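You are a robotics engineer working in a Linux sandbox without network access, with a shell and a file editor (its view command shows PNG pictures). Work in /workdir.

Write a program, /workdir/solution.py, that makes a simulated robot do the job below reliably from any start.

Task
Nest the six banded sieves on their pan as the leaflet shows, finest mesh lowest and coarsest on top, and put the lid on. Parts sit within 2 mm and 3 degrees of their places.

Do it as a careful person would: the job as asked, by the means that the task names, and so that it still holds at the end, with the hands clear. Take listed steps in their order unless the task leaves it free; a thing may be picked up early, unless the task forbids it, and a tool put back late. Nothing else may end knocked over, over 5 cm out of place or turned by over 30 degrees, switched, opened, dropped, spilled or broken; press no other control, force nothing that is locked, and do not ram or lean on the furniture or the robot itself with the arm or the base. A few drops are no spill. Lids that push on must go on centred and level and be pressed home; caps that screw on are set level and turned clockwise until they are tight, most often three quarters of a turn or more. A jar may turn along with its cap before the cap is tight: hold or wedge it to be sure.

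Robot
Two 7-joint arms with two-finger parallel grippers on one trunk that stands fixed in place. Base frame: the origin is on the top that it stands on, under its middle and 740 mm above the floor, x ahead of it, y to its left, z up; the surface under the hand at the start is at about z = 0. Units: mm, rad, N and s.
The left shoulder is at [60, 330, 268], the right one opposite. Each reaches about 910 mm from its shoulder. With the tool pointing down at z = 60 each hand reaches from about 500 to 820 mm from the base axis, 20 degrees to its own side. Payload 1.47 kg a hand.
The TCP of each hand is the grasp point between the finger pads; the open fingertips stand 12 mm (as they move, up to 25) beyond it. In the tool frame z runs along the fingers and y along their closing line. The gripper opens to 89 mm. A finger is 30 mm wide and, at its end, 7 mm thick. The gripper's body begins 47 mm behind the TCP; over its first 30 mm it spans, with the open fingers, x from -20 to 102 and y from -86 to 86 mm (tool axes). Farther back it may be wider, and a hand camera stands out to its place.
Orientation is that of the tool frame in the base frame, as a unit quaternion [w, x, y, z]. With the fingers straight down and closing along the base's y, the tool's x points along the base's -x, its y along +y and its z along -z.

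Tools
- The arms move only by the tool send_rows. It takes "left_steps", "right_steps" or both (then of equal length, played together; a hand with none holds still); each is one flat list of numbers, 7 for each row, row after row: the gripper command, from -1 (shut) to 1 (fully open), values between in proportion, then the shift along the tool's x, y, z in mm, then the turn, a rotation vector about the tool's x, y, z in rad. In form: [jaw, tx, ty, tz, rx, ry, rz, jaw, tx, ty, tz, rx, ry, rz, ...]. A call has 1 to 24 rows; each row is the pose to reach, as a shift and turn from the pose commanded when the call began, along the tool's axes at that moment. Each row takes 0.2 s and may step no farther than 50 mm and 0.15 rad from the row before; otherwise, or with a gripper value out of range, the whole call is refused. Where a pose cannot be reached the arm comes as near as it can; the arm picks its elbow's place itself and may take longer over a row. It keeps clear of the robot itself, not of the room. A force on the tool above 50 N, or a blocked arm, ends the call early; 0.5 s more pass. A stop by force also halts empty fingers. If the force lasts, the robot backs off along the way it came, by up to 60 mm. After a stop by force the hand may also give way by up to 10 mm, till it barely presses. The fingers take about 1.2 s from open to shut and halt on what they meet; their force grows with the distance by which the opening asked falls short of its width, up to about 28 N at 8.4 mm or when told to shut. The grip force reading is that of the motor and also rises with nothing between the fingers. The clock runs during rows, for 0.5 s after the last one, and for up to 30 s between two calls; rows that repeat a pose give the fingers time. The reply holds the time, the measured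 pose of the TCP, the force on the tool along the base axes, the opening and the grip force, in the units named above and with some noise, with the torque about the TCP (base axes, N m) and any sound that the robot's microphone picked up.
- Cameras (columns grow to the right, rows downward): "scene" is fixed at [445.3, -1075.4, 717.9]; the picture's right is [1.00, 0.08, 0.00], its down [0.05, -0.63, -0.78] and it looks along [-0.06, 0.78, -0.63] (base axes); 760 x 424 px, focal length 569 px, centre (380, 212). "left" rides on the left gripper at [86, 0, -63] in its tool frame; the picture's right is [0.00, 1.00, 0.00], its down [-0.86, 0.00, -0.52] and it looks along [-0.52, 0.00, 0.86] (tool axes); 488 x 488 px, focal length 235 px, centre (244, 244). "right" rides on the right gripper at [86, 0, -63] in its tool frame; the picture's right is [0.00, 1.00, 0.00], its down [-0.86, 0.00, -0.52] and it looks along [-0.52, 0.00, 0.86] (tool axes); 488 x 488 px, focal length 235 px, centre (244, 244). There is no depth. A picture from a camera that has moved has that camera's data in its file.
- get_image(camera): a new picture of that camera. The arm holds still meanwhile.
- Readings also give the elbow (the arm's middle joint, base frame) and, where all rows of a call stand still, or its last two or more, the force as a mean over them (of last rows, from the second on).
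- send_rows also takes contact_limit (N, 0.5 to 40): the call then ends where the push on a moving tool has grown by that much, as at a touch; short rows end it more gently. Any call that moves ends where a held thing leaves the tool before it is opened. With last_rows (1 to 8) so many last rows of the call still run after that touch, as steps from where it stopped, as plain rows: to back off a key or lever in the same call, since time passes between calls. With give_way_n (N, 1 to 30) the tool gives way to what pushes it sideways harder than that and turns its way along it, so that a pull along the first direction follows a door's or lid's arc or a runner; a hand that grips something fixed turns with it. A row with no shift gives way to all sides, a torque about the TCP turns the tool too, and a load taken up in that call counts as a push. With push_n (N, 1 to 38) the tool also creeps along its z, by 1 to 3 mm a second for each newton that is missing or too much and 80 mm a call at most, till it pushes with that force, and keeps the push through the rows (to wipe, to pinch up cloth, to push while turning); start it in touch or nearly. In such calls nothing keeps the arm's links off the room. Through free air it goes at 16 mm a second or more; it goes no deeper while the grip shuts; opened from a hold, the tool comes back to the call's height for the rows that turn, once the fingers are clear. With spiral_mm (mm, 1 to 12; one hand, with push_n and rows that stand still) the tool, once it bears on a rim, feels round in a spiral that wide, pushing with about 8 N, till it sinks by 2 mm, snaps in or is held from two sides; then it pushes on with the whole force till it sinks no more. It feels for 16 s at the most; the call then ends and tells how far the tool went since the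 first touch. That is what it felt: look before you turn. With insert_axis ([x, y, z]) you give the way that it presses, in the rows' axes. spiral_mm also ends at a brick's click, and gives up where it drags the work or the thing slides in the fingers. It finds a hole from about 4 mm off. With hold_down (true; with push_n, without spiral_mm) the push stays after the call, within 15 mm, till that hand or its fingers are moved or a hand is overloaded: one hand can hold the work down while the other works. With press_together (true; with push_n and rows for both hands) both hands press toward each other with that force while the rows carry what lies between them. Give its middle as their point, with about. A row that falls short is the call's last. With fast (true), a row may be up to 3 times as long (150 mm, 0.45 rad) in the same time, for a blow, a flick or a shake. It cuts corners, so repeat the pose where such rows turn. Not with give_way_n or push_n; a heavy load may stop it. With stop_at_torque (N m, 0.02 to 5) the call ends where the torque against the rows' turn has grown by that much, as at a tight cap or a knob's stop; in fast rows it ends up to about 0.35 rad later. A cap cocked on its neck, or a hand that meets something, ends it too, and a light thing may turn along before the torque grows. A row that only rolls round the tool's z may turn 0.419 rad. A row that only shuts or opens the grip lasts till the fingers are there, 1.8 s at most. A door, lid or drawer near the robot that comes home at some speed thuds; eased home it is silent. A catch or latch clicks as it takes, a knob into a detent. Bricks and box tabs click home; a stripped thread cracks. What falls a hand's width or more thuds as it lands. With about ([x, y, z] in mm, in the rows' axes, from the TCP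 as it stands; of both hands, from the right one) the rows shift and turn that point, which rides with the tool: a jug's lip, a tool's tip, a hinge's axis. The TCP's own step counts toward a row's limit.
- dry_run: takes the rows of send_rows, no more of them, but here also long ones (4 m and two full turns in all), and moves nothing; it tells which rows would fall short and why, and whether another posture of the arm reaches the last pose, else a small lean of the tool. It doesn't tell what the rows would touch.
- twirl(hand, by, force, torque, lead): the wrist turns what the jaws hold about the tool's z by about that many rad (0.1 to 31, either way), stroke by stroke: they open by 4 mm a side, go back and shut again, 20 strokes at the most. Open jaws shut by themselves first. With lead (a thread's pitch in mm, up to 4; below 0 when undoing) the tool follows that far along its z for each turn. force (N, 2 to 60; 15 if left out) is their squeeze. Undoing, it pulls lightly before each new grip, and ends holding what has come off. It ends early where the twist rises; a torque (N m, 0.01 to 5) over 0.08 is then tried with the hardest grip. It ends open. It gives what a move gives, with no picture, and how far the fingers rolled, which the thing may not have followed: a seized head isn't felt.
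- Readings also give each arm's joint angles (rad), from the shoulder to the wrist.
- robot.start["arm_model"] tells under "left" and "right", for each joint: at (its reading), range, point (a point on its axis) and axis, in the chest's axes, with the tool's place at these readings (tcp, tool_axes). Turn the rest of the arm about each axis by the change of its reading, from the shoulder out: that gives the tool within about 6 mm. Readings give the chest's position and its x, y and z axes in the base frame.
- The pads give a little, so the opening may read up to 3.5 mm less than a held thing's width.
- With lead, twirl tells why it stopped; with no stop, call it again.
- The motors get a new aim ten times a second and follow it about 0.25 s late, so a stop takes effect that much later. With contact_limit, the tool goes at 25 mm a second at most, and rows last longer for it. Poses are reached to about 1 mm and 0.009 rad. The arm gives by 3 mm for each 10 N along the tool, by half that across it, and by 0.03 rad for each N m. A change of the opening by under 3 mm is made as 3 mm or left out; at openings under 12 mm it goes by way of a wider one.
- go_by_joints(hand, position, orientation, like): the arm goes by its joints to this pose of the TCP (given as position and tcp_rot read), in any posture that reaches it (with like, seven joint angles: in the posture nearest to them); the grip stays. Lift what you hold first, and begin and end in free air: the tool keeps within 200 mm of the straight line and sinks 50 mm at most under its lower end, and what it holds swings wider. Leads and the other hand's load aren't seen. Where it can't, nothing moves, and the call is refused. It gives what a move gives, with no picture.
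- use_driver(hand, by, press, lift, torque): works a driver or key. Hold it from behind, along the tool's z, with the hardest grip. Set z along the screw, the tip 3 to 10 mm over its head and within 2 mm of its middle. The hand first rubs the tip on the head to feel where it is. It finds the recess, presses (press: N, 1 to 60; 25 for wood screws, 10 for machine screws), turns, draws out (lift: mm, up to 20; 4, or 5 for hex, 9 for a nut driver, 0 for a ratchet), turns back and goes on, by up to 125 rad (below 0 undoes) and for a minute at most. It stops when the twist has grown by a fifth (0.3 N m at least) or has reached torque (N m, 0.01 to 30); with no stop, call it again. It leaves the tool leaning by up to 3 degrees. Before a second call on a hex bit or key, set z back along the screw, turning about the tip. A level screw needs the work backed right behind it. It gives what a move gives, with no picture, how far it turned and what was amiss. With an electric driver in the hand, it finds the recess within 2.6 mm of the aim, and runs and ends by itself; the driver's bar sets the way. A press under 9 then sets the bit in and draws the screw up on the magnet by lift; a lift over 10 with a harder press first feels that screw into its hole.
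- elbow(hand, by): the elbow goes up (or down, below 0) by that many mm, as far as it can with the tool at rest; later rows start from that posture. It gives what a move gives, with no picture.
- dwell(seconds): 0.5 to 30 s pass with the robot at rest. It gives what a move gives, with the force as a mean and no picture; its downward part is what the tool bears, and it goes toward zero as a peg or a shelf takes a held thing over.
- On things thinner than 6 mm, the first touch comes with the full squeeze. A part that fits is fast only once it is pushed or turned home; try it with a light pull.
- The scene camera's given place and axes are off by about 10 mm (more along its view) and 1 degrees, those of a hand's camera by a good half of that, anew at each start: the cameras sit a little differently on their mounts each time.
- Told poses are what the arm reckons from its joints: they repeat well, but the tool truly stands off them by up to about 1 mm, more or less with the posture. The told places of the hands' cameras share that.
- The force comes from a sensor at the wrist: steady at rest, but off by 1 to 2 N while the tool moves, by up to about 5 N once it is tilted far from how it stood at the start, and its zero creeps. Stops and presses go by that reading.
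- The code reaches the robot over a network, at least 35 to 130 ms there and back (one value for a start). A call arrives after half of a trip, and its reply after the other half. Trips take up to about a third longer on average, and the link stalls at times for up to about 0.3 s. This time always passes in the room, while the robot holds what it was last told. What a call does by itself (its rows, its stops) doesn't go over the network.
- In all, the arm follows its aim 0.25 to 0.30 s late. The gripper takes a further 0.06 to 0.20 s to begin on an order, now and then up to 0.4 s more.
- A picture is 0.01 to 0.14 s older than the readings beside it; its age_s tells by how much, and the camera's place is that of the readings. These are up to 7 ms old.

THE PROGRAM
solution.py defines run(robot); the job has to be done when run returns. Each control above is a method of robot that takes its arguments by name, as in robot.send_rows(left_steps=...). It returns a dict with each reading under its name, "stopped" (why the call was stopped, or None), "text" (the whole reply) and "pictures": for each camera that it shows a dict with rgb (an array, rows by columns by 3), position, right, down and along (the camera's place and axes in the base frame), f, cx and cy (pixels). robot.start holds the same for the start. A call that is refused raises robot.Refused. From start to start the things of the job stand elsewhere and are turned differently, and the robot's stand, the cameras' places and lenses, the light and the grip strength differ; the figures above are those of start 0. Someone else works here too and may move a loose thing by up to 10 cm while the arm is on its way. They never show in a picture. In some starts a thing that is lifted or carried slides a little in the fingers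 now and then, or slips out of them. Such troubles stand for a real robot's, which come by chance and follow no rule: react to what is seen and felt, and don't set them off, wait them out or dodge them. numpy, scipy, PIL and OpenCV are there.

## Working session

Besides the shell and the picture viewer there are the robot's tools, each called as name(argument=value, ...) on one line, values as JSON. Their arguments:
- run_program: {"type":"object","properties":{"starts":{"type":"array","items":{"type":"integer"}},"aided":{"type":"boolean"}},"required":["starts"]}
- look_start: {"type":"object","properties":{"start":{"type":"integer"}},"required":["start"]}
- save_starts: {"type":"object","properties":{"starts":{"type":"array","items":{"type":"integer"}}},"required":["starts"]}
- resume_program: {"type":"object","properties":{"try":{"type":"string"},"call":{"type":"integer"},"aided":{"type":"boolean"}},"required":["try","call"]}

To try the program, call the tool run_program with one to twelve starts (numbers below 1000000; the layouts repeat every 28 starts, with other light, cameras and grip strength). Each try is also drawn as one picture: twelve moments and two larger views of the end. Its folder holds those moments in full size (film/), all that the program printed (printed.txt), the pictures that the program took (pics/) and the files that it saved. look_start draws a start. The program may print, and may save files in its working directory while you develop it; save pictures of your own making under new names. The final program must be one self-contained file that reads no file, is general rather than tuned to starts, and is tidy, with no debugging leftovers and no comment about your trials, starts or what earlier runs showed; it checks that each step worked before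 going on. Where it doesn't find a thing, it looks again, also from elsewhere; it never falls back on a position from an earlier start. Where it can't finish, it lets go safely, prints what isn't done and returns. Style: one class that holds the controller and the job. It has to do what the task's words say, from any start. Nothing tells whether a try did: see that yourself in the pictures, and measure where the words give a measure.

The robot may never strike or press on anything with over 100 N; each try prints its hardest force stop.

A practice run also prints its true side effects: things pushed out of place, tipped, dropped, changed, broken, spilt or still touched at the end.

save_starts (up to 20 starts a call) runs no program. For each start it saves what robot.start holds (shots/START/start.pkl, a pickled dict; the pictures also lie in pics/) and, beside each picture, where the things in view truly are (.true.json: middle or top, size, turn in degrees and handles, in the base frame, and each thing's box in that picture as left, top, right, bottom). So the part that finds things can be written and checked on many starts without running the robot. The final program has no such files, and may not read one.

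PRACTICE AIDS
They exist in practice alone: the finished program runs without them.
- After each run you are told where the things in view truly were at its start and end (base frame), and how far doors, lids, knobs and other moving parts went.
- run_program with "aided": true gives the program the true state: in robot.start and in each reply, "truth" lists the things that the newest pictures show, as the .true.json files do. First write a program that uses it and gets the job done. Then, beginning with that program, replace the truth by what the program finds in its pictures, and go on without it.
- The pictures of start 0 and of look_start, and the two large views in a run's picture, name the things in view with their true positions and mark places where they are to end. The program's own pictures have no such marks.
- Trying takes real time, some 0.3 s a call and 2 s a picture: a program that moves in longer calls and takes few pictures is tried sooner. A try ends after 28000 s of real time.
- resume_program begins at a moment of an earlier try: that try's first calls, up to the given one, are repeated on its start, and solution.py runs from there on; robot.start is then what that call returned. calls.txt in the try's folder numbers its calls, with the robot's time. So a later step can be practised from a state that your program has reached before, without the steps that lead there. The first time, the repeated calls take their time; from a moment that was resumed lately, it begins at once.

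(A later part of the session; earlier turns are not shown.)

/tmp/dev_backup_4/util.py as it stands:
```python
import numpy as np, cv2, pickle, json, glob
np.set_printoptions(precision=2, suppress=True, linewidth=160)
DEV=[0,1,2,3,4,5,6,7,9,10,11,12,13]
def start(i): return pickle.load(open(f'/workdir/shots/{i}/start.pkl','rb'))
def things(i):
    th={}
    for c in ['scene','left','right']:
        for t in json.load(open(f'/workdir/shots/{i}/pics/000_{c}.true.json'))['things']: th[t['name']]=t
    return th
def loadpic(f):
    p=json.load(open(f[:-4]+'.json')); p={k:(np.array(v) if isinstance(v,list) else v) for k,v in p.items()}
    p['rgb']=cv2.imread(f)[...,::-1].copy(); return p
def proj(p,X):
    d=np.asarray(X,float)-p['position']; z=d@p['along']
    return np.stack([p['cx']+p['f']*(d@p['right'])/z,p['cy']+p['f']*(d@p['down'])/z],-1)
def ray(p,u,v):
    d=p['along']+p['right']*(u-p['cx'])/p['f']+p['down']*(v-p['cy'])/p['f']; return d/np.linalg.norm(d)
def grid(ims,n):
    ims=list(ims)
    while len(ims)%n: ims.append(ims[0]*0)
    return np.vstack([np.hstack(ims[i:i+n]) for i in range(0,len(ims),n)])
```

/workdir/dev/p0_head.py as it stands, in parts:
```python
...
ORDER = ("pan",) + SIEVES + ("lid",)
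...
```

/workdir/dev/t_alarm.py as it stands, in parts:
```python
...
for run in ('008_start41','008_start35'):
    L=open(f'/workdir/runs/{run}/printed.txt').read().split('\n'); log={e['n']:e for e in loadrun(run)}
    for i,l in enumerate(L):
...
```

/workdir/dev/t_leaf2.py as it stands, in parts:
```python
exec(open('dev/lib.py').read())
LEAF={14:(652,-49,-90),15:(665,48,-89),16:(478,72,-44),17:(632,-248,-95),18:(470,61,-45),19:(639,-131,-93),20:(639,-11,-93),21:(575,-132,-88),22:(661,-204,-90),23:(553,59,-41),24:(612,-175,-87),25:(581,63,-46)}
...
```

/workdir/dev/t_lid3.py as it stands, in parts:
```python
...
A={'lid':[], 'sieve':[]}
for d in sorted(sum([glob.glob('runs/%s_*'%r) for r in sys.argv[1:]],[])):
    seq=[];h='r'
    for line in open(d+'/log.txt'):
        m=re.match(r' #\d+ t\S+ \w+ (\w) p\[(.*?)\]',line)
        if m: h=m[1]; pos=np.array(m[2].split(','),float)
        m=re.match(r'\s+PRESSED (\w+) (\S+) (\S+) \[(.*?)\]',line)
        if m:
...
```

View /tmp/a.png

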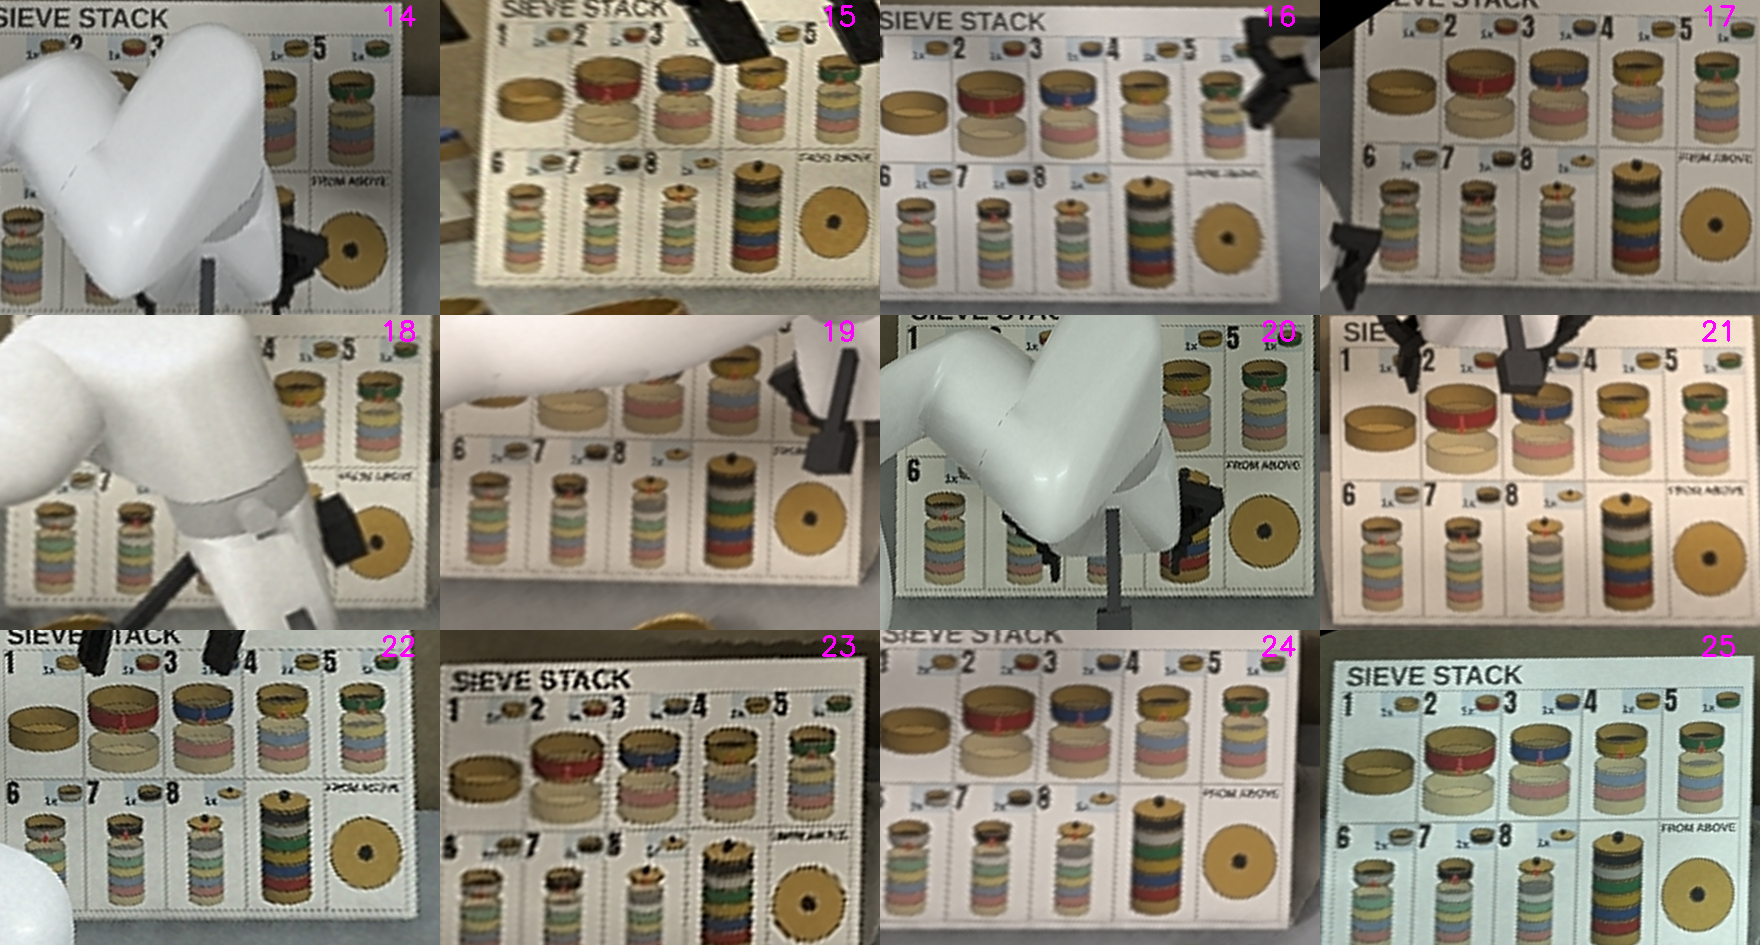

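View /tmp/b.png

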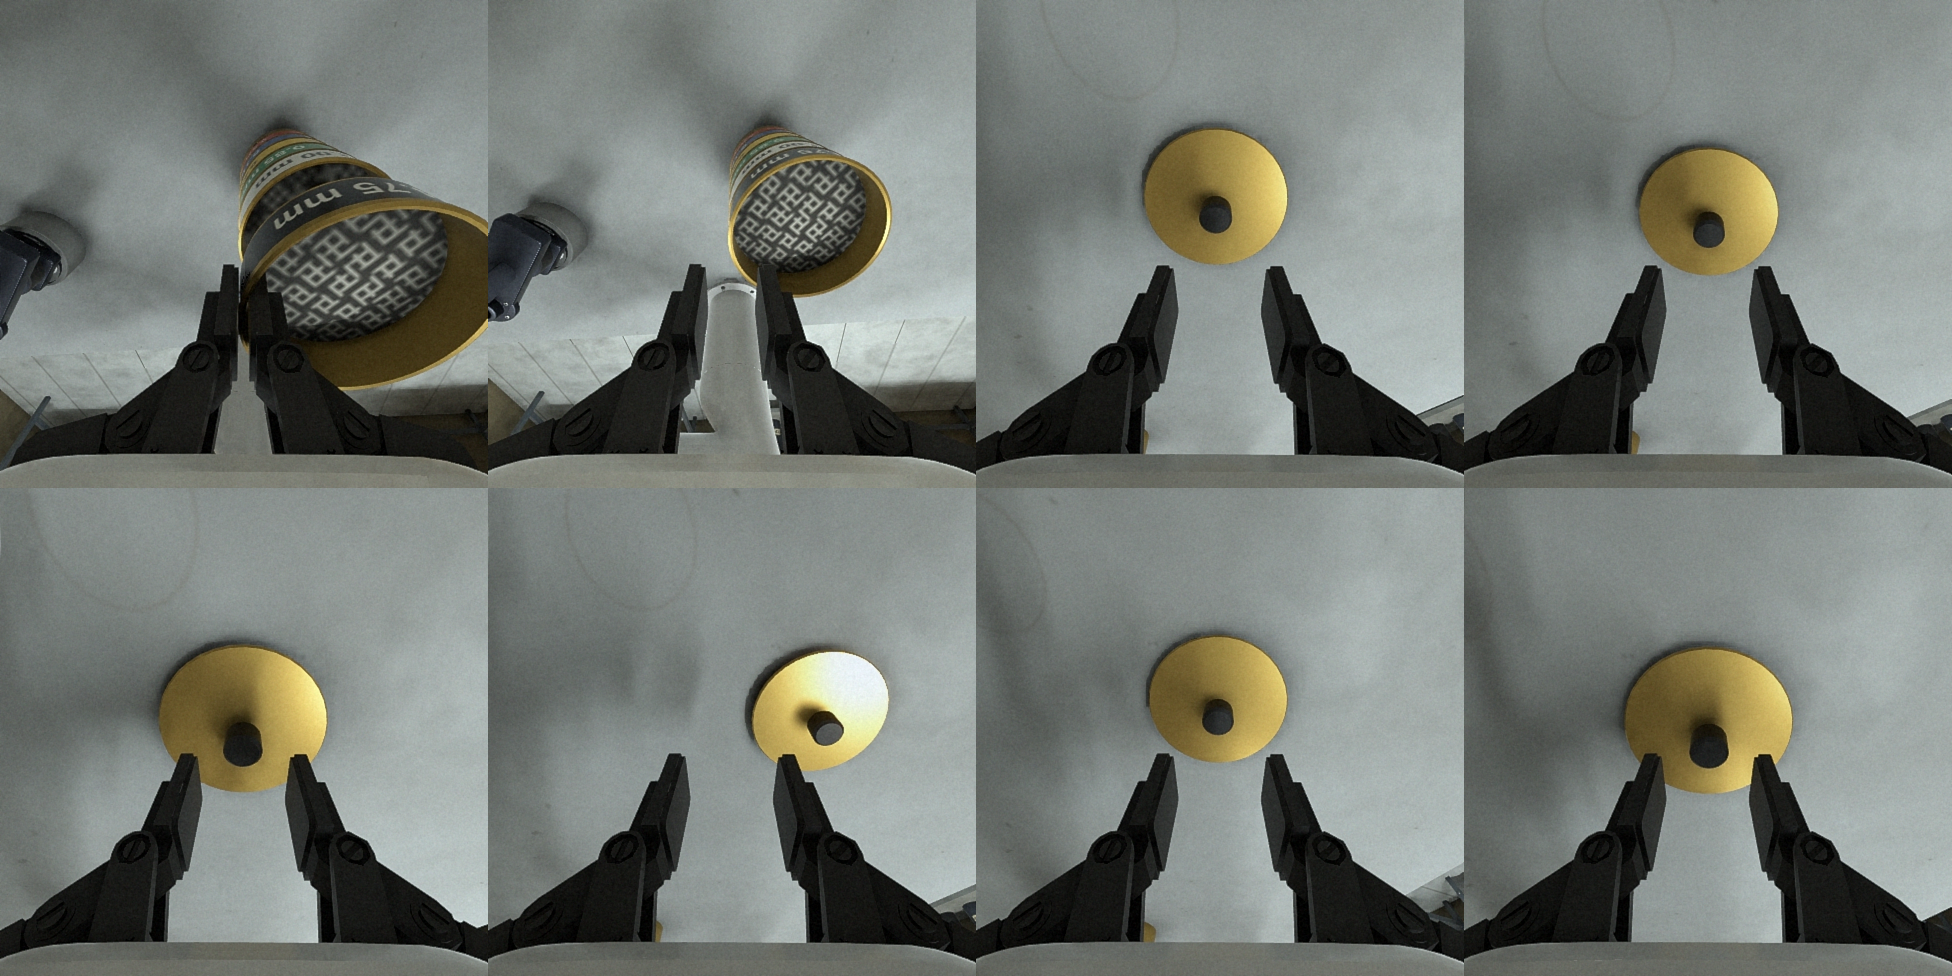

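run_program(starts=[26,27,36,28016,140003,280012,420015,560018,700011,840009,980021,56001])

```text
start 26: the program ran to its end; ended at 460 s after 285 calls; force stops 0; side effects: none; picture: runs/016_start26/film.png
truly, at the start (base frame, mm): red-banded sieve middle [429.0, -192.0, 19.0], turned 112.0 degrees; blue-banded sieve middle [421.0, -10.0, 19.0], turned -71.0 degrees; yellow-banded sieve middle [253.0, -312.0, 19.0], turned -130.0 degrees; green-banded sieve middle [423.0, 151.0, 19.0], turned 73.0 degrees; white-banded sieve middle [222.0, -479.0, 19.0], turned 72.0 degrees; black-banded sieve middle [113.0, -130.0, 19.0], turned -142.0 degrees; small sieve lid middle [463.0, -493.0, 17.0], turned 163.0 degrees; sieve stack leaflet middle [651.0, -46.0, 133.0], turned -86.0 degrees; small sieve pan middle [275.0, -150.0, 15.0], turned -90.0 degrees; moisture tin middle [690.0, -630.0, 19.0], turned -90.0 degrees
truly, at the end (base frame, mm): red-banded sieve middle [274.0, -150.0, 41.0], turned 134.0 degrees; blue-banded sieve middle [274.0, -150.0, 71.0], turned -69.0 degrees; yellow-banded sieve middle [274.0, -150.0, 101.0], turned -115.0 degrees; green-banded sieve middle [274.0, -149.0, 131.0], turned 65.0 degrees; white-banded sieve middle [273.0, -149.0, 161.0], turned 178.0 degrees; black-banded sieve middle [273.0, -149.0, 191.0], turned 179.0 degrees; small sieve lid middle [274.0, -149.0, 219.0], turned -146.0 degrees; small sieve pan middle [274.0, -150.0, 15.0], turned -90.0 degrees
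Done: the six sieves are nested on their pan, with the lid on.

start 27: the program ran to its end; ended at 408 s after 269 calls; force stops 0; side effects: none; picture: runs/016_start27/film.png
truly, at the start (base frame, mm): red-banded sieve middle [243.0, -275.0, 19.0], turned 134.0 degrees; blue-banded sieve middle [136.0, 96.0, 19.0], turned -170.0 degrees; yellow-banded sieve middle [379.0, -115.0, 19.0], turned -86.0 degrees; green-banded sieve middle [377.0, 225.0, 19.0], turned -22.0 degrees; white-banded sieve middle [245.0, -497.0, 19.0], turned -81.0 degrees; black-banded sieve middle [356.0, 17.0, 19.0], turned -5.0 degrees; small sieve lid middle [403.0, -516.0, 17.0], turned 0.0 degrees; sieve stack leaflet middle [585.0, -32.0, 133.0], turned -84.0 degrees; small sieve pan middle [225.0, -100.0, 15.0], turned -90.0 degrees; sealed sample jar middle [660.0, 320.0, 57.0], turned -70.0 degrees
truly, at the end (base frame, mm): red-banded sieve middle [224.0, -102.0, 41.0], turned -180.0 degrees; blue-banded sieve middle [223.0, -102.0, 71.0], turned 158.0 degrees; yellow-banded sieve middle [223.0, -102.0, 101.0], turned -67.0 degrees; green-banded sieve middle [223.0, -102.0, 131.0], turned -20.0 degrees; white-banded sieve middle [223.0, -102.0, 161.0], turned 4.0 degrees; black-banded sieve middle [223.0, -102.0, 191.0], turned 6.0 degrees; small sieve lid middle [223.0, -102.0, 219.0], turned 85.0 degrees; small sieve pan middle [224.0, -102.0, 15.0], turned -90.0 degrees
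Done: the six sieves are nested on their pan, with the lid on.

start 36: the simulator could not run this start; take another

start 28016: the program ran to its end; ended at 467 s after 296 calls; force stops 0; side effects: none; picture: runs/016_start28016/film.png
truly, at the start (base frame, mm): red-banded sieve middle [317.0, -72.0, 19.0], turned 60.0 degrees; blue-banded sieve middle [-101.0, -135.0, 19.0], turned -165.0 degrees; yellow-banded sieve middle [443.0, -195.0, 19.0], turned 60.0 degrees; green-banded sieve middle [96.0, 82.0, 19.0], turned 64.0 degrees; white-banded sieve middle [386.0, -411.0, 19.0], turned 57.0 degrees; black-banded sieve middle [120.0, -90.0, 19.0], turned 135.0 degrees; small sieve lid middle [668.0, -313.0, 17.0], turned -53.0 degrees; sieve stack leaflet middle [478.0, 72.0, 133.0], turned -44.0 degrees; small sieve pan middle [230.0, -194.0, 15.0], turned -45.0 degrees
truly, at the end (base frame, mm): red-banded sieve middle [231.0, -195.0, 41.0], turned 46.0 degrees; blue-banded sieve middle [231.0, -195.0, 71.0], turned 93.0 degrees; yellow-banded sieve middle [231.0, -195.0, 101.0], turned 71.0 degrees; green-banded sieve middle [231.0, -195.0, 131.0], turned 4.0 degrees; white-banded sieve middle [231.0, -195.0, 161.0], turned 115.0 degrees; black-banded sieve middle [230.0, -196.0, 191.0], turned 70.0 degrees; small sieve lid middle [230.0, -196.0, 219.0], turned -18.0 degrees; sieve stack leaflet middle [478.0, 72.0, 133.0], turned -44.0 degrees; small sieve pan middle [231.0, -195.0, 15.0], turned -45.0 degrees; sealed sample jar middle [240.0, 410.0, 57.0], turned -25.0 degrees
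Trouble: the green part isn't where it was expected.
Done: the six sieves are nested on their pan, with the lid on.

start 140003: the program ran to its end; ended at 412 s after 265 calls; force stops 0; side effects: none; picture: runs/016_start140003/film.png
truly, at the start (base frame, mm): red-banded sieve middle [402.0, -50.0, 19.0], turned -28.0 degrees; blue-banded sieve middle [-140.0, 190.0, 19.0], turned -132.0 degrees; yellow-banded sieve middle [280.0, -204.0, 19.0], turned 86.0 degrees; green-banded sieve middle [148.0, 214.0, 19.0], turned 62.0 degrees; black-banded sieve middle [277.0, 60.0, 19.0], turned 7.0 degrees; small sieve lid middle [560.0, -131.0, 17.0], turned -151.0 degrees; sieve stack leaflet middle [418.0, 204.0, 133.0], turned -44.0 degrees; moisture tin middle [792.0, -99.0, 19.0], turned -45.0 degrees; small sieve pan middle [159.0, -53.0, 15.0], turned -45.0 degrees
truly, at the end (base frame, mm): red-banded sieve middle [160.0, -54.0, 41.0], turned 2.0 degrees; blue-banded sieve middle [160.0, -54.0, 71.0], turned -156.0 degrees; yellow-banded sieve middle [160.0, -54.0, 101.0], turned 113.0 degrees; green-banded sieve middle [161.0, -54.0, 131.0], turned 45.0 degrees; white-banded sieve middle [161.0, -54.0, 161.0], turned 0.0 degrees; black-banded sieve middle [161.0, -54.0, 191.0], turned 21.0 degrees; small sieve lid middle [161.0, -54.0, 219.0], turned -91.0 degrees; sieve stack leaflet middle [418.0, 204.0, 133.0], turned -44.0 degrees; small sieve pan middle [160.0, -53.0, 15.0], turned -45.0 degrees
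Done: the six sieves are nested on their pan, with the lid on.

start 280012: the program ran to its end; ended at 472 s after 294 calls; force stops 0; side effects: none; picture: runs/016_start280012/film.png
truly, at the start (base frame, mm): red-banded sieve middle [434.0, -157.0, 19.0], turned -84.0 degrees; blue-banded sieve middle [338.0, 376.0, 19.0], turned 14.0 degrees; yellow-banded sieve middle [234.0, -95.0, 19.0], turned 84.0 degrees; green-banded sieve middle [439.0, 205.0, 19.0], turned -126.0 degrees; white-banded sieve middle [191.0, -237.0, 19.0], turned 104.0 degrees; black-banded sieve middle [423.0, 8.0, 19.0], turned 29.0 degrees; small sieve lid middle [397.0, -347.0, 17.0], turned -136.0 degrees; sieve stack leaflet middle [633.0, 97.0, 133.0], turned -90.0 degrees; small sieve pan middle [275.0, 50.0, 15.0], turned -90.0 degrees; moisture tin middle [690.0, -430.0, 19.0], turned -90.0 degrees
truly, at the end (base frame, mm): red-banded sieve middle [275.0, 50.0, 41.0], turned -45.0 degrees; blue-banded sieve middle [275.0, 51.0, 72.0], turned -37.0 degrees; yellow-banded sieve middle [275.0, 50.0, 102.0], turned 97.0 degrees; green-banded sieve middle [274.0, 50.0, 132.0], turned -173.0 degrees; white-banded sieve middle [274.0, 49.0, 162.0], turned 76.0 degrees; black-banded sieve middle [274.0, 49.0, 192.0], turned 55.0 degrees; small sieve lid middle [273.0, 49.0, 219.0], turned -69.0 degrees; small sieve pan middle [275.0, 50.0, 15.0], turned -90.0 degrees
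Trouble: not found: blue.
Trouble: the red part isn't where it was expected.
Trouble: the white part isn't where it was expected.
Trouble: the lid part isn't where it was expected.
Done: the six sieves are nested on their pan, with the lid on.

start 420015: the program ran to its end; ended at 388 s after 243 calls; force stops 0; side effects: none; picture: runs/016_start420015/film.png
truly, at the start (base frame, mm): red-banded sieve middle [432.0, -64.0, 19.0], turned 18.0 degrees; blue-banded sieve middle [92.0, 180.0, 19.0], turned 23.0 degrees; yellow-banded sieve middle [194.0, -120.0, 19.0], turned -104.0 degrees; green-banded sieve middle [452.0, 353.0, 19.0], turned 20.0 degrees; white-banded sieve middle [236.0, -282.0, 19.0], turned 44.0 degrees; black-banded sieve middle [430.0, 119.0, 19.0], turned 12.0 degrees; small sieve lid middle [406.0, -249.0, 17.0], turned 20.0 degrees; sieve stack leaflet middle [665.0, 48.0, 133.0], turned -89.0 degrees; moisture tin middle [690.0, -430.0, 19.0], turned -90.0 degrees; small sieve pan middle [275.0, 50.0, 15.0], turned -90.0 degrees
truly, at the end (base frame, mm): red-banded sieve middle [276.0, 51.0, 41.0], turned 3.0 degrees; blue-banded sieve middle [276.0, 51.0, 72.0], turned 121.0 degrees; yellow-banded sieve middle [276.0, 51.0, 102.0], turned -83.0 degrees; green-banded sieve middle [275.0, 51.0, 132.0], turned -38.0 degrees; white-banded sieve middle [275.0, 51.0, 162.0], turned 76.0 degrees; black-banded sieve middle [275.0, 51.0, 192.0], turned -14.0 degrees; small sieve lid middle [274.0, 50.0, 219.0], turned 36.0 degrees
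Trouble: the blue part isn't where it was expected.
Trouble: the yellow part isn't where it was expected.
Trouble: the white part isn't where it was expected.
Done: the six sieves are nested on their pan, with the lid on.

start 560018: the program ran to its end; ended at 390 s after 259 calls; force stops 0; side effects: none; picture: runs/016_start560018/film.png
truly, at the start (base frame, mm): red-banded sieve middle [555.0, -292.0, 19.0], turned 47.0 degrees; blue-banded sieve middle [48.0, -120.0, 19.0], turned -140.0 degrees; yellow-banded sieve middle [394.0, -254.0, 19.0], turned -55.0 degrees; green-banded sieve middle [273.0, -20.0, 19.0], turned 56.0 degrees; white-banded sieve middle [298.0, -504.0, 19.0], turned -139.0 degrees; black-banded sieve middle [182.0, 93.0, 19.0], turned 114.0 degrees; small sieve lid middle [716.0, -362.0, 17.0], turned 136.0 degrees; sieve stack leaflet middle [470.0, 61.0, 133.0], turned -45.0 degrees; small sieve pan middle [230.0, -194.0, 15.0], turned -45.0 degrees
truly, at the end (base frame, mm): red-banded sieve middle [230.0, -193.0, 41.0], turned 69.0 degrees; blue-banded sieve middle [230.0, -193.0, 71.0], turned -110.0 degrees; yellow-banded sieve middle [230.0, -193.0, 101.0], turned -65.0 degrees; green-banded sieve middle [230.0, -193.0, 131.0], turned 47.0 degrees; white-banded sieve middle [230.0, -193.0, 161.0], turned -64.0 degrees; black-banded sieve middle [229.0, -193.0, 191.0], turned 94.0 degrees; small sieve lid middle [229.0, -192.0, 219.0], turned 166.0 degrees; sieve stack leaflet middle [470.0, 61.0, 133.0], turned -45.0 degrees; sealed sample jar middle [240.0, 410.0, 57.0], turned -25.0 degrees; small sieve pan middle [230.0, -193.0, 15.0], turned -44.0 degrees
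Trouble: the blue part isn't where it was expected.
Trouble: the white part isn't where it was expected.
Done: the six sieves are nested on their pan, with the lid on.

start 700011: the program ran to its end; ended at 412 s after 271 calls; force stops 0; side effects: none; picture: runs/016_start700011/film.png
truly, at the start (base frame, mm): red-banded sieve middle [374.0, -126.0, 19.0], turned -169.0 degrees; blue-banded sieve middle [-31.0, -183.0, 19.0], turned 45.0 degrees; yellow-banded sieve middle [485.0, -354.0, 19.0], turned 43.0 degrees; green-banded sieve middle [142.0, 58.0, 19.0], turned 51.0 degrees; white-banded sieve middle [297.0, -535.0, 19.0], turned 11.0 degrees; black-banded sieve middle [143.0, -198.0, 19.0], turned 52.0 degrees; small sieve lid middle [639.0, -422.0, 17.0], turned 17.0 degrees; sieve stack leaflet middle [548.0, -3.0, 133.0], turned -44.0 degrees; small sieve pan middle [301.0, -265.0, 15.0], turned -45.0 degrees
truly, at the end (base frame, mm): red-banded sieve middle [301.0, -265.0, 41.0], turned -159.0 degrees; blue-banded sieve middle [301.0, -264.0, 72.0], turned -94.0 degrees; yellow-banded sieve middle [301.0, -264.0, 103.0], turned 51.0 degrees; green-banded sieve middle [301.0, -265.0, 133.0], turned -16.0 degrees; white-banded sieve middle [301.0, -265.0, 163.0], turned 76.0 degrees; black-banded sieve middle [300.0, -266.0, 193.0], turned -59.0 degrees; small sieve lid middle [301.0, -266.0, 220.0], turned 48.0 degrees; sealed sample jar middle [311.0, 339.0, 57.0], turned -25.0 degrees; small sieve pan middle [301.0, -265.0, 15.0], turned -44.0 degrees; sealed sample jar middle [219.0, 403.0, 57.0], turned -45.0 degrees
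Trouble: not found: blue.
Done: the six sieves are nested on their pan, with the lid on.

start 840009: the program ran to its end; ended at 413 s after 261 calls; force stops 0; side effects: none; picture: runs/016_start840009/film.png
truly, at the start (base frame, mm): red-banded sieve middle [340.0, -35.0, 19.0], turned 52.0 degrees; blue-banded sieve middle [32.0, 168.0, 19.0], turned -36.0 degrees; yellow-banded sieve middle [312.0, -223.0, 19.0], turned -45.0 degrees; green-banded sieve middle [170.0, 42.0, 19.0], turned 165.0 degrees; white-banded sieve middle [286.0, -402.0, 19.0], turned -141.0 degrees; black-banded sieve middle [53.0, -133.0, 19.0], turned -47.0 degrees; small sieve lid middle [463.0, -116.0, 17.0], turned -37.0 degrees; sieve stack leaflet middle [541.0, 111.0, 133.0], turned -44.0 degrees; small sieve pan middle [230.0, -124.0, 15.0], turned -45.0 degrees
truly, at the end (base frame, mm): red-banded sieve middle [229.0, -124.0, 41.0], turned 67.0 degrees; blue-banded sieve middle [229.0, -124.0, 71.0], turned -159.0 degrees; yellow-banded sieve middle [229.0, -124.0, 101.0], turned -24.0 degrees; green-banded sieve middle [229.0, -124.0, 131.0], turned 134.0 degrees; white-banded sieve middle [229.0, -124.0, 161.0], turned -93.0 degrees; black-banded sieve middle [229.0, -124.0, 191.0], turned 133.0 degrees; small sieve lid middle [229.0, -123.0, 219.0], turned -11.0 degrees; small sieve pan middle [229.0, -124.0, 15.0], turned -45.0 degrees; sieve stack leaflet middle [541.0, 111.0, 133.0], turned -44.0 degrees
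Trouble: the pan part isn't where it was expected.
Trouble: the green part isn't where it was expected.
Done: the six sieves are nested on their pan, with the lid on.

start 980021: the program ran to its end; ended at 415 s after 255 calls; force stops 0; side effects: none; picture: runs/016_start980021/film.png
truly, at the start (base frame, mm): red-banded sieve middle [366.0, -304.0, 19.0], turned 102.0 degrees; blue-banded sieve middle [297.0, 119.0, 19.0], turned 105.0 degrees; yellow-banded sieve middle [206.0, -394.0, 19.0], turned -77.0 degrees; green-banded sieve middle [359.0, -107.0, 19.0], turned -115.0 degrees; white-banded sieve middle [99.0, -533.0, 19.0], turned 177.0 degrees; black-banded sieve middle [177.0, -94.0, 19.0], turned -96.0 degrees; small sieve lid middle [423.0, -520.0, 17.0], turned 107.0 degrees; sieve stack leaflet middle [575.0, -132.0, 133.0], turned -88.0 degrees; small sieve pan middle [225.0, -250.0, 15.0], turned -90.0 degrees
truly, at the end (base frame, mm): red-banded sieve middle [224.0, -250.0, 41.0], turned 68.0 degrees; blue-banded sieve middle [223.0, -250.0, 71.0], turned 66.0 degrees; yellow-banded sieve middle [224.0, -250.0, 101.0], turned -70.0 degrees; green-banded sieve middle [224.0, -250.0, 131.0], turned -117.0 degrees; white-banded sieve middle [224.0, -250.0, 161.0], turned -73.0 degrees; black-banded sieve middle [224.0, -250.0, 192.0], turned -145.0 degrees; small sieve lid middle [224.0, -250.0, 220.0], turned 146.0 degrees; small sieve pan middle [224.0, -250.0, 15.0], turned -89.0 degrees
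Done: the six sieves are nested on their pan, with the lid on.

start 56001: the program ran to its end; ended at 378 s after 253 calls; force stops 0; side effects: none; picture: runs/016_start56001/film.png
truly, at the start (base frame, mm): red-banded sieve middle [344.0, -417.0, 19.0], turned 69.0 degrees; blue-banded sieve middle [116.0, 133.0, 19.0], turned -174.0 degrees; yellow-banded sieve middle [375.0, -243.0, 19.0], turned 129.0 degrees; green-banded sieve middle [326.0, -37.0, 19.0], turned 96.0 degrees; white-banded sieve middle [172.0, -535.0, 19.0], turned -142.0 degrees; black-banded sieve middle [74.0, -175.0, 19.0], turned -168.0 degrees; small sieve lid middle [358.0, -666.0, 17.0], turned 141.0 degrees; sieve stack leaflet middle [589.0, -161.0, 133.0], turned -96.0 degrees; small sieve pan middle [225.0, -200.0, 15.0], turned -90.0 degrees
truly, at the end (base frame, mm): red-banded sieve middle [224.0, -200.0, 41.0], turned 109.0 degrees; blue-banded sieve middle [224.0, -200.0, 71.0], turned 177.0 degrees; yellow-banded sieve middle [224.0, -200.0, 101.0], turned 131.0 degrees; green-banded sieve middle [224.0, -200.0, 131.0], turned 109.0 degrees; white-banded sieve middle [224.0, -200.0, 161.0], turned -70.0 degrees; black-banded sieve middle [224.0, -200.0, 191.0], turned 88.0 degrees; small sieve lid middle [224.0, -199.0, 219.0], turned -135.0 degrees; small sieve pan middle [224.0, -200.0, 15.0], turned -91.0 degrees
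Trouble: the yellow part isn't where it was expected.
Trouble: the green part isn't where it was expected.
Trouble: the green part isn't where it was expected.
Done: the six sieves are nested on their pan, with the lid on.
```

```bash
cd /workdir; ls runs/010_start0 runs/008_start1; grep -c PRESSED runs/010_start0/*.txt; cat > dev/t_flush.py <<'E'
exec(open('dev/lib.py').read())
import re
np.set_printoptions(precision=2,suppress=True,linewidth=200)
R=[]
for d in sorted(sum([glob.glob('runs/%s_*'%r) for r in sys.argv[1:]],[])):
    seq=[]; last={'pan':(0.,np.zeros(2))}
    for line in open(d+('/log.txt' if os.path.exists(d+'/log.txt') else '/printed.txt')):
        m=re.match(r'\s+PRESSED (\w+) (\S+) (\S+) \[(.*?)\]',line)
        if m:
            if m[2]=='None': seq=[]
            seq.append((0 if m[2]=='None' else float(m[2]),float(m[3])))
        m=re.match(r'RESULT (\w+) (\S+) \w+ miss \[(.*?)\] abs (\S+) tilt \[(.*?)\] \((\S+), (\S+)\)',line)
        if m and m[1]!='lid':
            t=np.array(m[5].split(),float); b=last[ORDER[ORDER.index(m[1])-1]]; last[m[1]]=(float(m[4]),t)
            R.append(dict(run=d[5:],name=m[1],yaw=float(m[7]),miss=float(m[3].split()[2]),abs=float(m[4]),dabs=float(m[4])-b[0],tilt=np.hypot(*t),dtilt=np.hypot(*(t-b[1])),z=float(m[6]),turns=np.cumsum([s[0] for s in seq]),h=np.array([s[1] for s in seq])))
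pickle.dump(R,open('/tmp/flush.pkl','wb'))
for r in sorted(R,key=lambda r:abs(r['yaw'])):
    if abs(r['yaw'])>=2.5 or r['miss']>.5 or r['dtilt']>.4: print('%-12s %-6s yaw %5.1f z %3.0f miss %5.2f abs %5.2f dabs %5.2f tilt %.2f dtilt %.2f'%tuple(r[k] for k in 'run name yaw z miss abs dabs tilt dtilt'.split()),r['h'],'at %.1f'%r['turns'][-1])
for lo,hi in ((0,.6),(.6,1.6),(1.6,2.6),(2.6,3.6),(3.6,5.1),(5.1,12)):
    S=[r for r in R if lo<=abs(r['yaw'])<hi]
    print(lo,hi,len(S),*['%s %.2f+-%.2f'%(k,np.mean([r[k] for r in S]),np.std([r[k] for r in S])) for k in 'miss abs dabs tilt dtilt'.split()],'final-min %.2f+-%.2f'%(np.mean([r['h'][-1]-r['h'][:-1].min() for r in S]),np.std([r['h'][-1]-r['h'][:-1].min() for r in S])),'max-final %.2f+-%.2f'%(np.mean([r['h'][1:-1].max()-r['h'][-1] for r in S]),np.std([r['h'][1:-1].max()-r['h'][-1] for r in S])))
E
python3 dev/t_flush.py 013 014
```

```text
runs/008_start1:
calls.txt
film.png
log.pkl
printed.txt
solution.py

runs/010_start0:
calls.txt
film.png
log.pkl
printed.txt
solution.py
runs/010_start0/calls.txt:0
runs/010_start0/printed.txt:42
013_start66  green  yaw   0.0 z 131 miss -0.64 abs -0.11 dabs -0.64 tilt 0.30 dtilt 0.52 [ 0.94  0.73  0.6   0.34  0.28 -0.18] at 5.2
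014_start67  green  yaw   0.0 z 131 miss -0.53 abs  0.11 dabs -0.51 tilt 0.30 dtilt 0.61 [-0.66  0.25 -0.45 -0.16 -0.06 -0.76] at 0.1
014_start88  white  yaw   0.0 z 161 miss -0.22 abs -0.26 dabs -0.10 tilt 0.33 dtilt 0.55 [0.94 0.87 0.7  1.17 1.3  0.09] at -4.5
014_start89  yellow yaw   0.0 z 101 miss -0.92 abs -0.48 dabs -0.95 tilt 0.18 dtilt 0.71 [-0.02  0.77  0.5  -0.42 -0.04 -0.43] at 4.3
013_start58  yellow yaw  -0.5 z 101 miss -0.75 abs  0.04 dabs -0.72 tilt 0.32 dtilt 0.84 [ 0.4  -0.03 -0.11 -0.3  -1.1  -1.02] at 7.4
013_start58  green  yaw  -0.5 z 131 miss  0.08 abs  0.19 dabs  0.15 tilt 0.29 dtilt 0.47 [ 0.56  0.8   0.57 -0.07  0.08 -0.31] at 4.6
013_start59  green  yaw  -0.5 z 131 miss -0.09 abs -0.44 dabs -0.03 tilt 0.14 dtilt 0.45 [ 0.63  0.87  0.85  0.35 -0.14 -0.33] at 6.7
013_start59  black  yaw   0.5 z 192 miss  0.33 abs  0.15 dabs  0.39 tilt 1.02 dtilt 0.96 [ 0.87  0.57  0.79 -0.07  0.12  0.35] at 5.7
013_start62  black  yaw   0.5 z 191 miss  0.51 abs  0.61 dabs  0.76 tilt 0.17 dtilt 0.24 [ 1.16  0.55 -0.07  0.97  1.23 -0.03] at -4.0
013_start65  yellow yaw  -0.5 z 102 miss  0.40 abs  0.72 dabs  0.52 tilt 0.57 dtilt 0.48 [ 0.3   0.46  0.4  -0.41 -0.81  0.12] at 6.1
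013_start65  green  yaw  -0.5 z 131 miss -0.36 abs  0.40 dabs -0.32 tilt 0.07 dtilt 0.63 [ 0.16  1.82  0.51  0.38  0.37 -1.02] at 3.1
013_start69  yellow yaw  -0.5 z 102 miss -0.04 abs  0.48 dabs -0.02 tilt 0.52 dtilt 0.83 [ 0.7   0.08  0.4   0.52 -0.16 -0.06] at 10.8
014_start67  yellow yaw  -0.5 z 102 miss  0.30 abs  0.62 dabs  0.32 tilt 0.66 dtilt 0.40 [ 0.34  0.22  0.52 -0.46 -0.65  0.27] at 6.5
014_start85  green  yaw  -0.5 z 131 miss -0.40 abs  0.22 dabs -0.50 tilt 0.23 dtilt 0.87 [ 0.1   0.5  -0.62  0.5   0.72 -0.6 ] at -2.8
014_start88  yellow yaw  -0.5 z 101 miss -0.59 abs -0.04 dabs -0.54 tilt 0.09 dtilt 0.53 [ 0.37  0.08  0.29 -0.1  -0.88 -0.83] at 7.9
013_start56  white  yaw  -1.0 z 162 miss  0.06 abs  0.59 dabs  0.12 tilt 0.54 dtilt 0.76 [ 1.01  0.97  0.77  0.38  0.21 -0.14] at 5.5
014_start84  black  yaw  -1.0 z 191 miss -0.85 abs -0.36 dabs -0.78 tilt 0.06 dtilt 0.87 [ 0.61  0.62 -0.26 -0.15  0.85 -0.94] at -0.7
014_start85  blue   yaw   1.0 z  71 miss -0.03 abs  0.70 dabs  0.00 tilt 0.32 dtilt 0.56 [ 0.1  -0.61  4.08  4.6   4.5   3.6 ] at -8.2
014_start90  white  yaw  -1.0 z 162 miss  0.01 abs  0.58 dabs  0.10 tilt 0.57 dtilt 0.63 [1.52 1.92 1.9  0.57 1.6  0.43] at 3.5
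013_start69  green  yaw   1.5 z 132 miss  0.31 abs  0.76 dabs  0.28 tilt 0.11 dtilt 0.42 [-0.27  0.36 -0.06 -0.01  0.23 -0.61] at 0.4
014_start85  yellow yaw   1.5 z 102 miss -0.16 abs  0.72 dabs  0.02 tilt 0.64 dtilt 0.88 [ 0.15 -0.06 -0.14 -0.94 -0.24 -1.04] at 3.2
014_start88  red    yaw   1.5 z  42 miss  0.43 abs  0.50 dabs  0.50 tilt 0.61 dtilt 0.61 [-0.75 -0.09 -0.76 -0.65 -0.32 -0.15] at 0.4
014_start96  white  yaw   1.5 z 161 miss  0.57 abs  0.66 dabs  0.48 tilt 0.45 dtilt 0.44 [0.59 1.24 1.52 1.06 1.08 0.4 ] at 7.0
013_start61  yellow yaw  -2.0 z 102 miss  0.44 abs  0.29 dabs  0.44 tilt 0.43 dtilt 0.67 [ 0.28  0.61  0.09 -0.59  0.33 -0.26] at 2.0
013_start63  green  yaw   2.0 z 131 miss -0.45 abs  0.15 dabs -0.49 tilt 0.19 dtilt 0.46 [ 0.12 -0.54 -0.65 -0.69 -0.37 -0.95] at -1.1
014_start89  blue   yaw   2.0 z  72 miss  0.47 abs  0.47 dabs  0.58 tilt 0.65 dtilt 0.57 [ 0.6   0.56  0.55  0.36 -0.15 -0.36] at 7.4
014_start93  white  yaw  -2.0 z 161 miss  0.57 abs  0.10 dabs  0.64 tilt 0.45 dtilt 0.74 [1.34 0.42 0.87 1.28 1.06 0.26] at -7.7
013_start56  red    yaw  -2.5 z  41 miss -0.11 abs -0.03 dabs -0.03 tilt 0.33 dtilt 0.33 [-0.08  0.28 -0.16 -0.5  -0.31 -0.41] at 3.5
013_start57  white  yaw  -2.5 z 162 miss  0.62 abs  0.56 dabs  0.64 tilt 0.83 dtilt 0.90 [ 0.61  0.66  0.52 -0.19  0.36  0.14] at 3.4
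013_start59  blue   yaw   2.5 z  71 miss  0.13 abs -0.18 dabs  0.23 tilt 0.19 dtilt 0.45 [0.8  0.56 0.53 0.63 1.31 0.37] at -3.2
013_start61  green  yaw  -2.5 z 132 miss  0.18 abs  0.50 dabs  0.21 tilt 0.59 dtilt 0.37 [ 1.32  1.54  1.35  0.31 -0.02 -0.01] at 5.8
013_start62  green  yaw  -2.5 z 131 miss  0.43 abs  0.26 dabs  0.45 tilt 0.18 dtilt 0.43 [ 1.23 -0.08  1.43  0.83  0.19  0.18] at 10.7
013_start63  yellow yaw  -2.5 z 102 miss  0.55 abs  0.64 dabs  0.65 tilt 0.57 dtilt 0.65 [ 0.79  0.5   0.79  0.41 -0.12 -0.42] at 8.0
013_start65  black  yaw   2.5 z 192 miss  0.32 abs  0.66 dabs  0.32 tilt 0.40 dtilt 0.45 [-0.6   0.21 -0.76 -0.03  0.21 -0.84] at -2.0
014_start67  red    yaw   2.5 z  41 miss  0.22 abs  0.29 dabs  0.29 tilt 0.33 dtilt 0.33 [-0.36  0.46  0.22 -0.42  0.14 -0.52] at 3.1
014_start86  blue   yaw  -2.5 z  71 miss  0.10 abs  0.29 dabs  0.29 tilt 0.25 dtilt 0.03 [ 1.09  1.11  0.78  0.85 -0.1   0.13] at 7.4
014_start88  black  yaw   2.5 z 192 miss  0.87 abs  0.80 dabs  1.06 tilt 1.01 dtilt 1.07 [1.3  0.43 3.27 3.44 2.47 2.55] at -9.4
014_start94  black  yaw   2.5 z 192 miss  0.75 abs  0.74 dabs  0.85 tilt 1.01 dtilt 1.03 [ 1.45  0.8   1.03  1.29 -0.42  0.35] at 9.6
013_start59  yellow yaw  -3.0 z 101 miss -0.34 abs -0.41 dabs -0.23 tilt 0.46 dtilt 0.65 [-0.22  0.85 -0.4   0.9   0.86 -0.1 ] at -3.0
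013_start66  blue   yaw   3.0 z  71 miss  0.16 abs  0.44 dabs  0.22 tilt 0.10 dtilt 0.21 [1.07 0.96 1.59 0.64 0.41 0.21] at 7.4
013_start68  yellow yaw  -3.0 z 101 miss  0.15 abs -0.01 dabs  0.11 tilt 0.11 dtilt 0.27 [-0.42  0.11 -0.32  0.51  0.48 -0.52] at -4.5
014_start89  green  yaw   3.0 z 132 miss  0.59 abs  0.13 dabs  0.61 tilt 0.38 dtilt 0.54 [-0.33  0.76  0.58 -0.14  0.45 -0.04] at 3.3
014_start89  black  yaw   3.0 z 192 miss  1.49 abs  1.01 dabs  1.56 tilt 0.93 dtilt 0.84 [ 0.77  1.    0.94 -0.09  0.57  0.91] at 4.0
014_start84  yellow yaw  -4.0 z 102 miss -0.01 abs  0.13 dabs  0.19 tilt 0.50 dtilt 0.29 [ 0.52  0.88  0.75 -0.59  0.39  0.24] at 3.6
014_start88  blue   yaw   4.0 z  71 miss -0.04 abs  0.50 dabs  0.00 tilt 0.44 dtilt 0.40 [ 0.07  1.06  0.11 -0.22 -0.48 -1.  ] at 4.3
014_start93  black  yaw   4.0 z 192 miss  0.40 abs  0.58 dabs  0.48 tilt 0.83 dtilt 1.06 [1.01 0.21 0.6  1.15 0.94 0.51] at -7.2
013_start58  blue   yaw  -4.5 z  72 miss  0.32 abs  0.76 dabs  0.41 tilt 0.73 dtilt 0.81 [ 0.85  0.52  0.55 -1.44 -1.55 -1.41] at 5.7
013_start68  black  yaw   4.5 z 192 miss  0.73 abs  0.61 dabs  0.76 tilt 0.93 dtilt 0.74 [ 0.14  0.84 -0.17  0.43  0.35  0.5 ] at -0.4
014_start85  red    yaw   4.5 z  42 miss  0.64 abs  0.70 dabs  0.70 tilt 0.37 dtilt 0.37 [-0.14 -0.61 -0.34 -0.04  1.06  1.15] at -4.2
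014_start93  red    yaw  -4.5 z  42 miss  0.51 abs  0.56 dabs  0.56 tilt 0.53 dtilt 0.53 [ 0.29  0.43  0.03  0.07  0.25 -0.08] at 0.8
014_start96  black  yaw  -4.5 z 192 miss  0.44 abs  1.01 dabs  0.35 tilt 0.83 dtilt 1.25 [-0.18  0.23 -0.22  0.23  1.87  1.93] at -2.9
013_start56  yellow yaw  -5.5 z 102 miss  0.31 abs  0.53 dabs  0.49 tilt 0.89 dtilt 0.59 [ 0.25 -0.05  0.57  0.55  0.24  0.29] at -10.3
013_start69  blue   yaw  -5.5 z  72 miss  0.59 abs  0.50 dabs  0.62 tilt 0.46 dtilt 0.66 [2.2  1.27 1.07 1.34 0.92 1.09] at 10.0
014_start90  yellow yaw   6.5 z 102 miss  0.48 abs  0.48 dabs  0.51 tilt 0.60 dtilt 0.61 [0.71 0.4  0.45 0.56 0.42 0.31] at -9.1
014_start67  blue   yaw   9.5 z  72 miss  0.89 abs  1.29 dabs  1.00 tilt 0.73 dtilt 0.78 [0.86 0.61 0.47 0.93 0.58 0.65] at -7.2
0 0.6 70 miss -0.08+-0.30 abs 0.04+-0.27 dabs -0.03+-0.33 tilt 0.24+-0.17 dtilt 0.29+-0.20 final-min -0.06+-0.35 max-final 1.15+-0.44
0.6 1.6 36 miss -0.12+-0.33 abs 0.16+-0.35 dabs -0.09+-0.34 tilt 0.31+-0.21 dtilt 0.33+-0.20 final-min -0.00+-0.79 max-final 1.02+-0.46
1.6 2.6 24 miss 0.16+-0.39 abs 0.27+-0.31 dabs 0.22+-0.40 tilt 0.44+-0.25 dtilt 0.44+-0.28 final-min 0.13+-0.51 max-final 0.89+-0.28
2.6 3.6 5 miss 0.41+-0.62 abs 0.23+-0.48 dabs 0.45+-0.61 tilt 0.40+-0.30 dtilt 0.50+-0.24 final-min 0.26+-0.42 max-final 0.86+-0.43
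3.6 5.1 8 miss 0.37+-0.26 abs 0.61+-0.23 dabs 0.43+-0.24 tilt 0.65+-0.20 dtilt 0.68+-0.32 final-min 0.65+-0.85 max-final 0.75+-0.77
5.1 12 4 miss 0.57+-0.21 abs 0.70+-0.34 dabs 0.66+-0.21 tilt 0.67+-0.16 dtilt 0.66+-0.07 final-min 0.15+-0.15 max-final 0.27+-0.01
```

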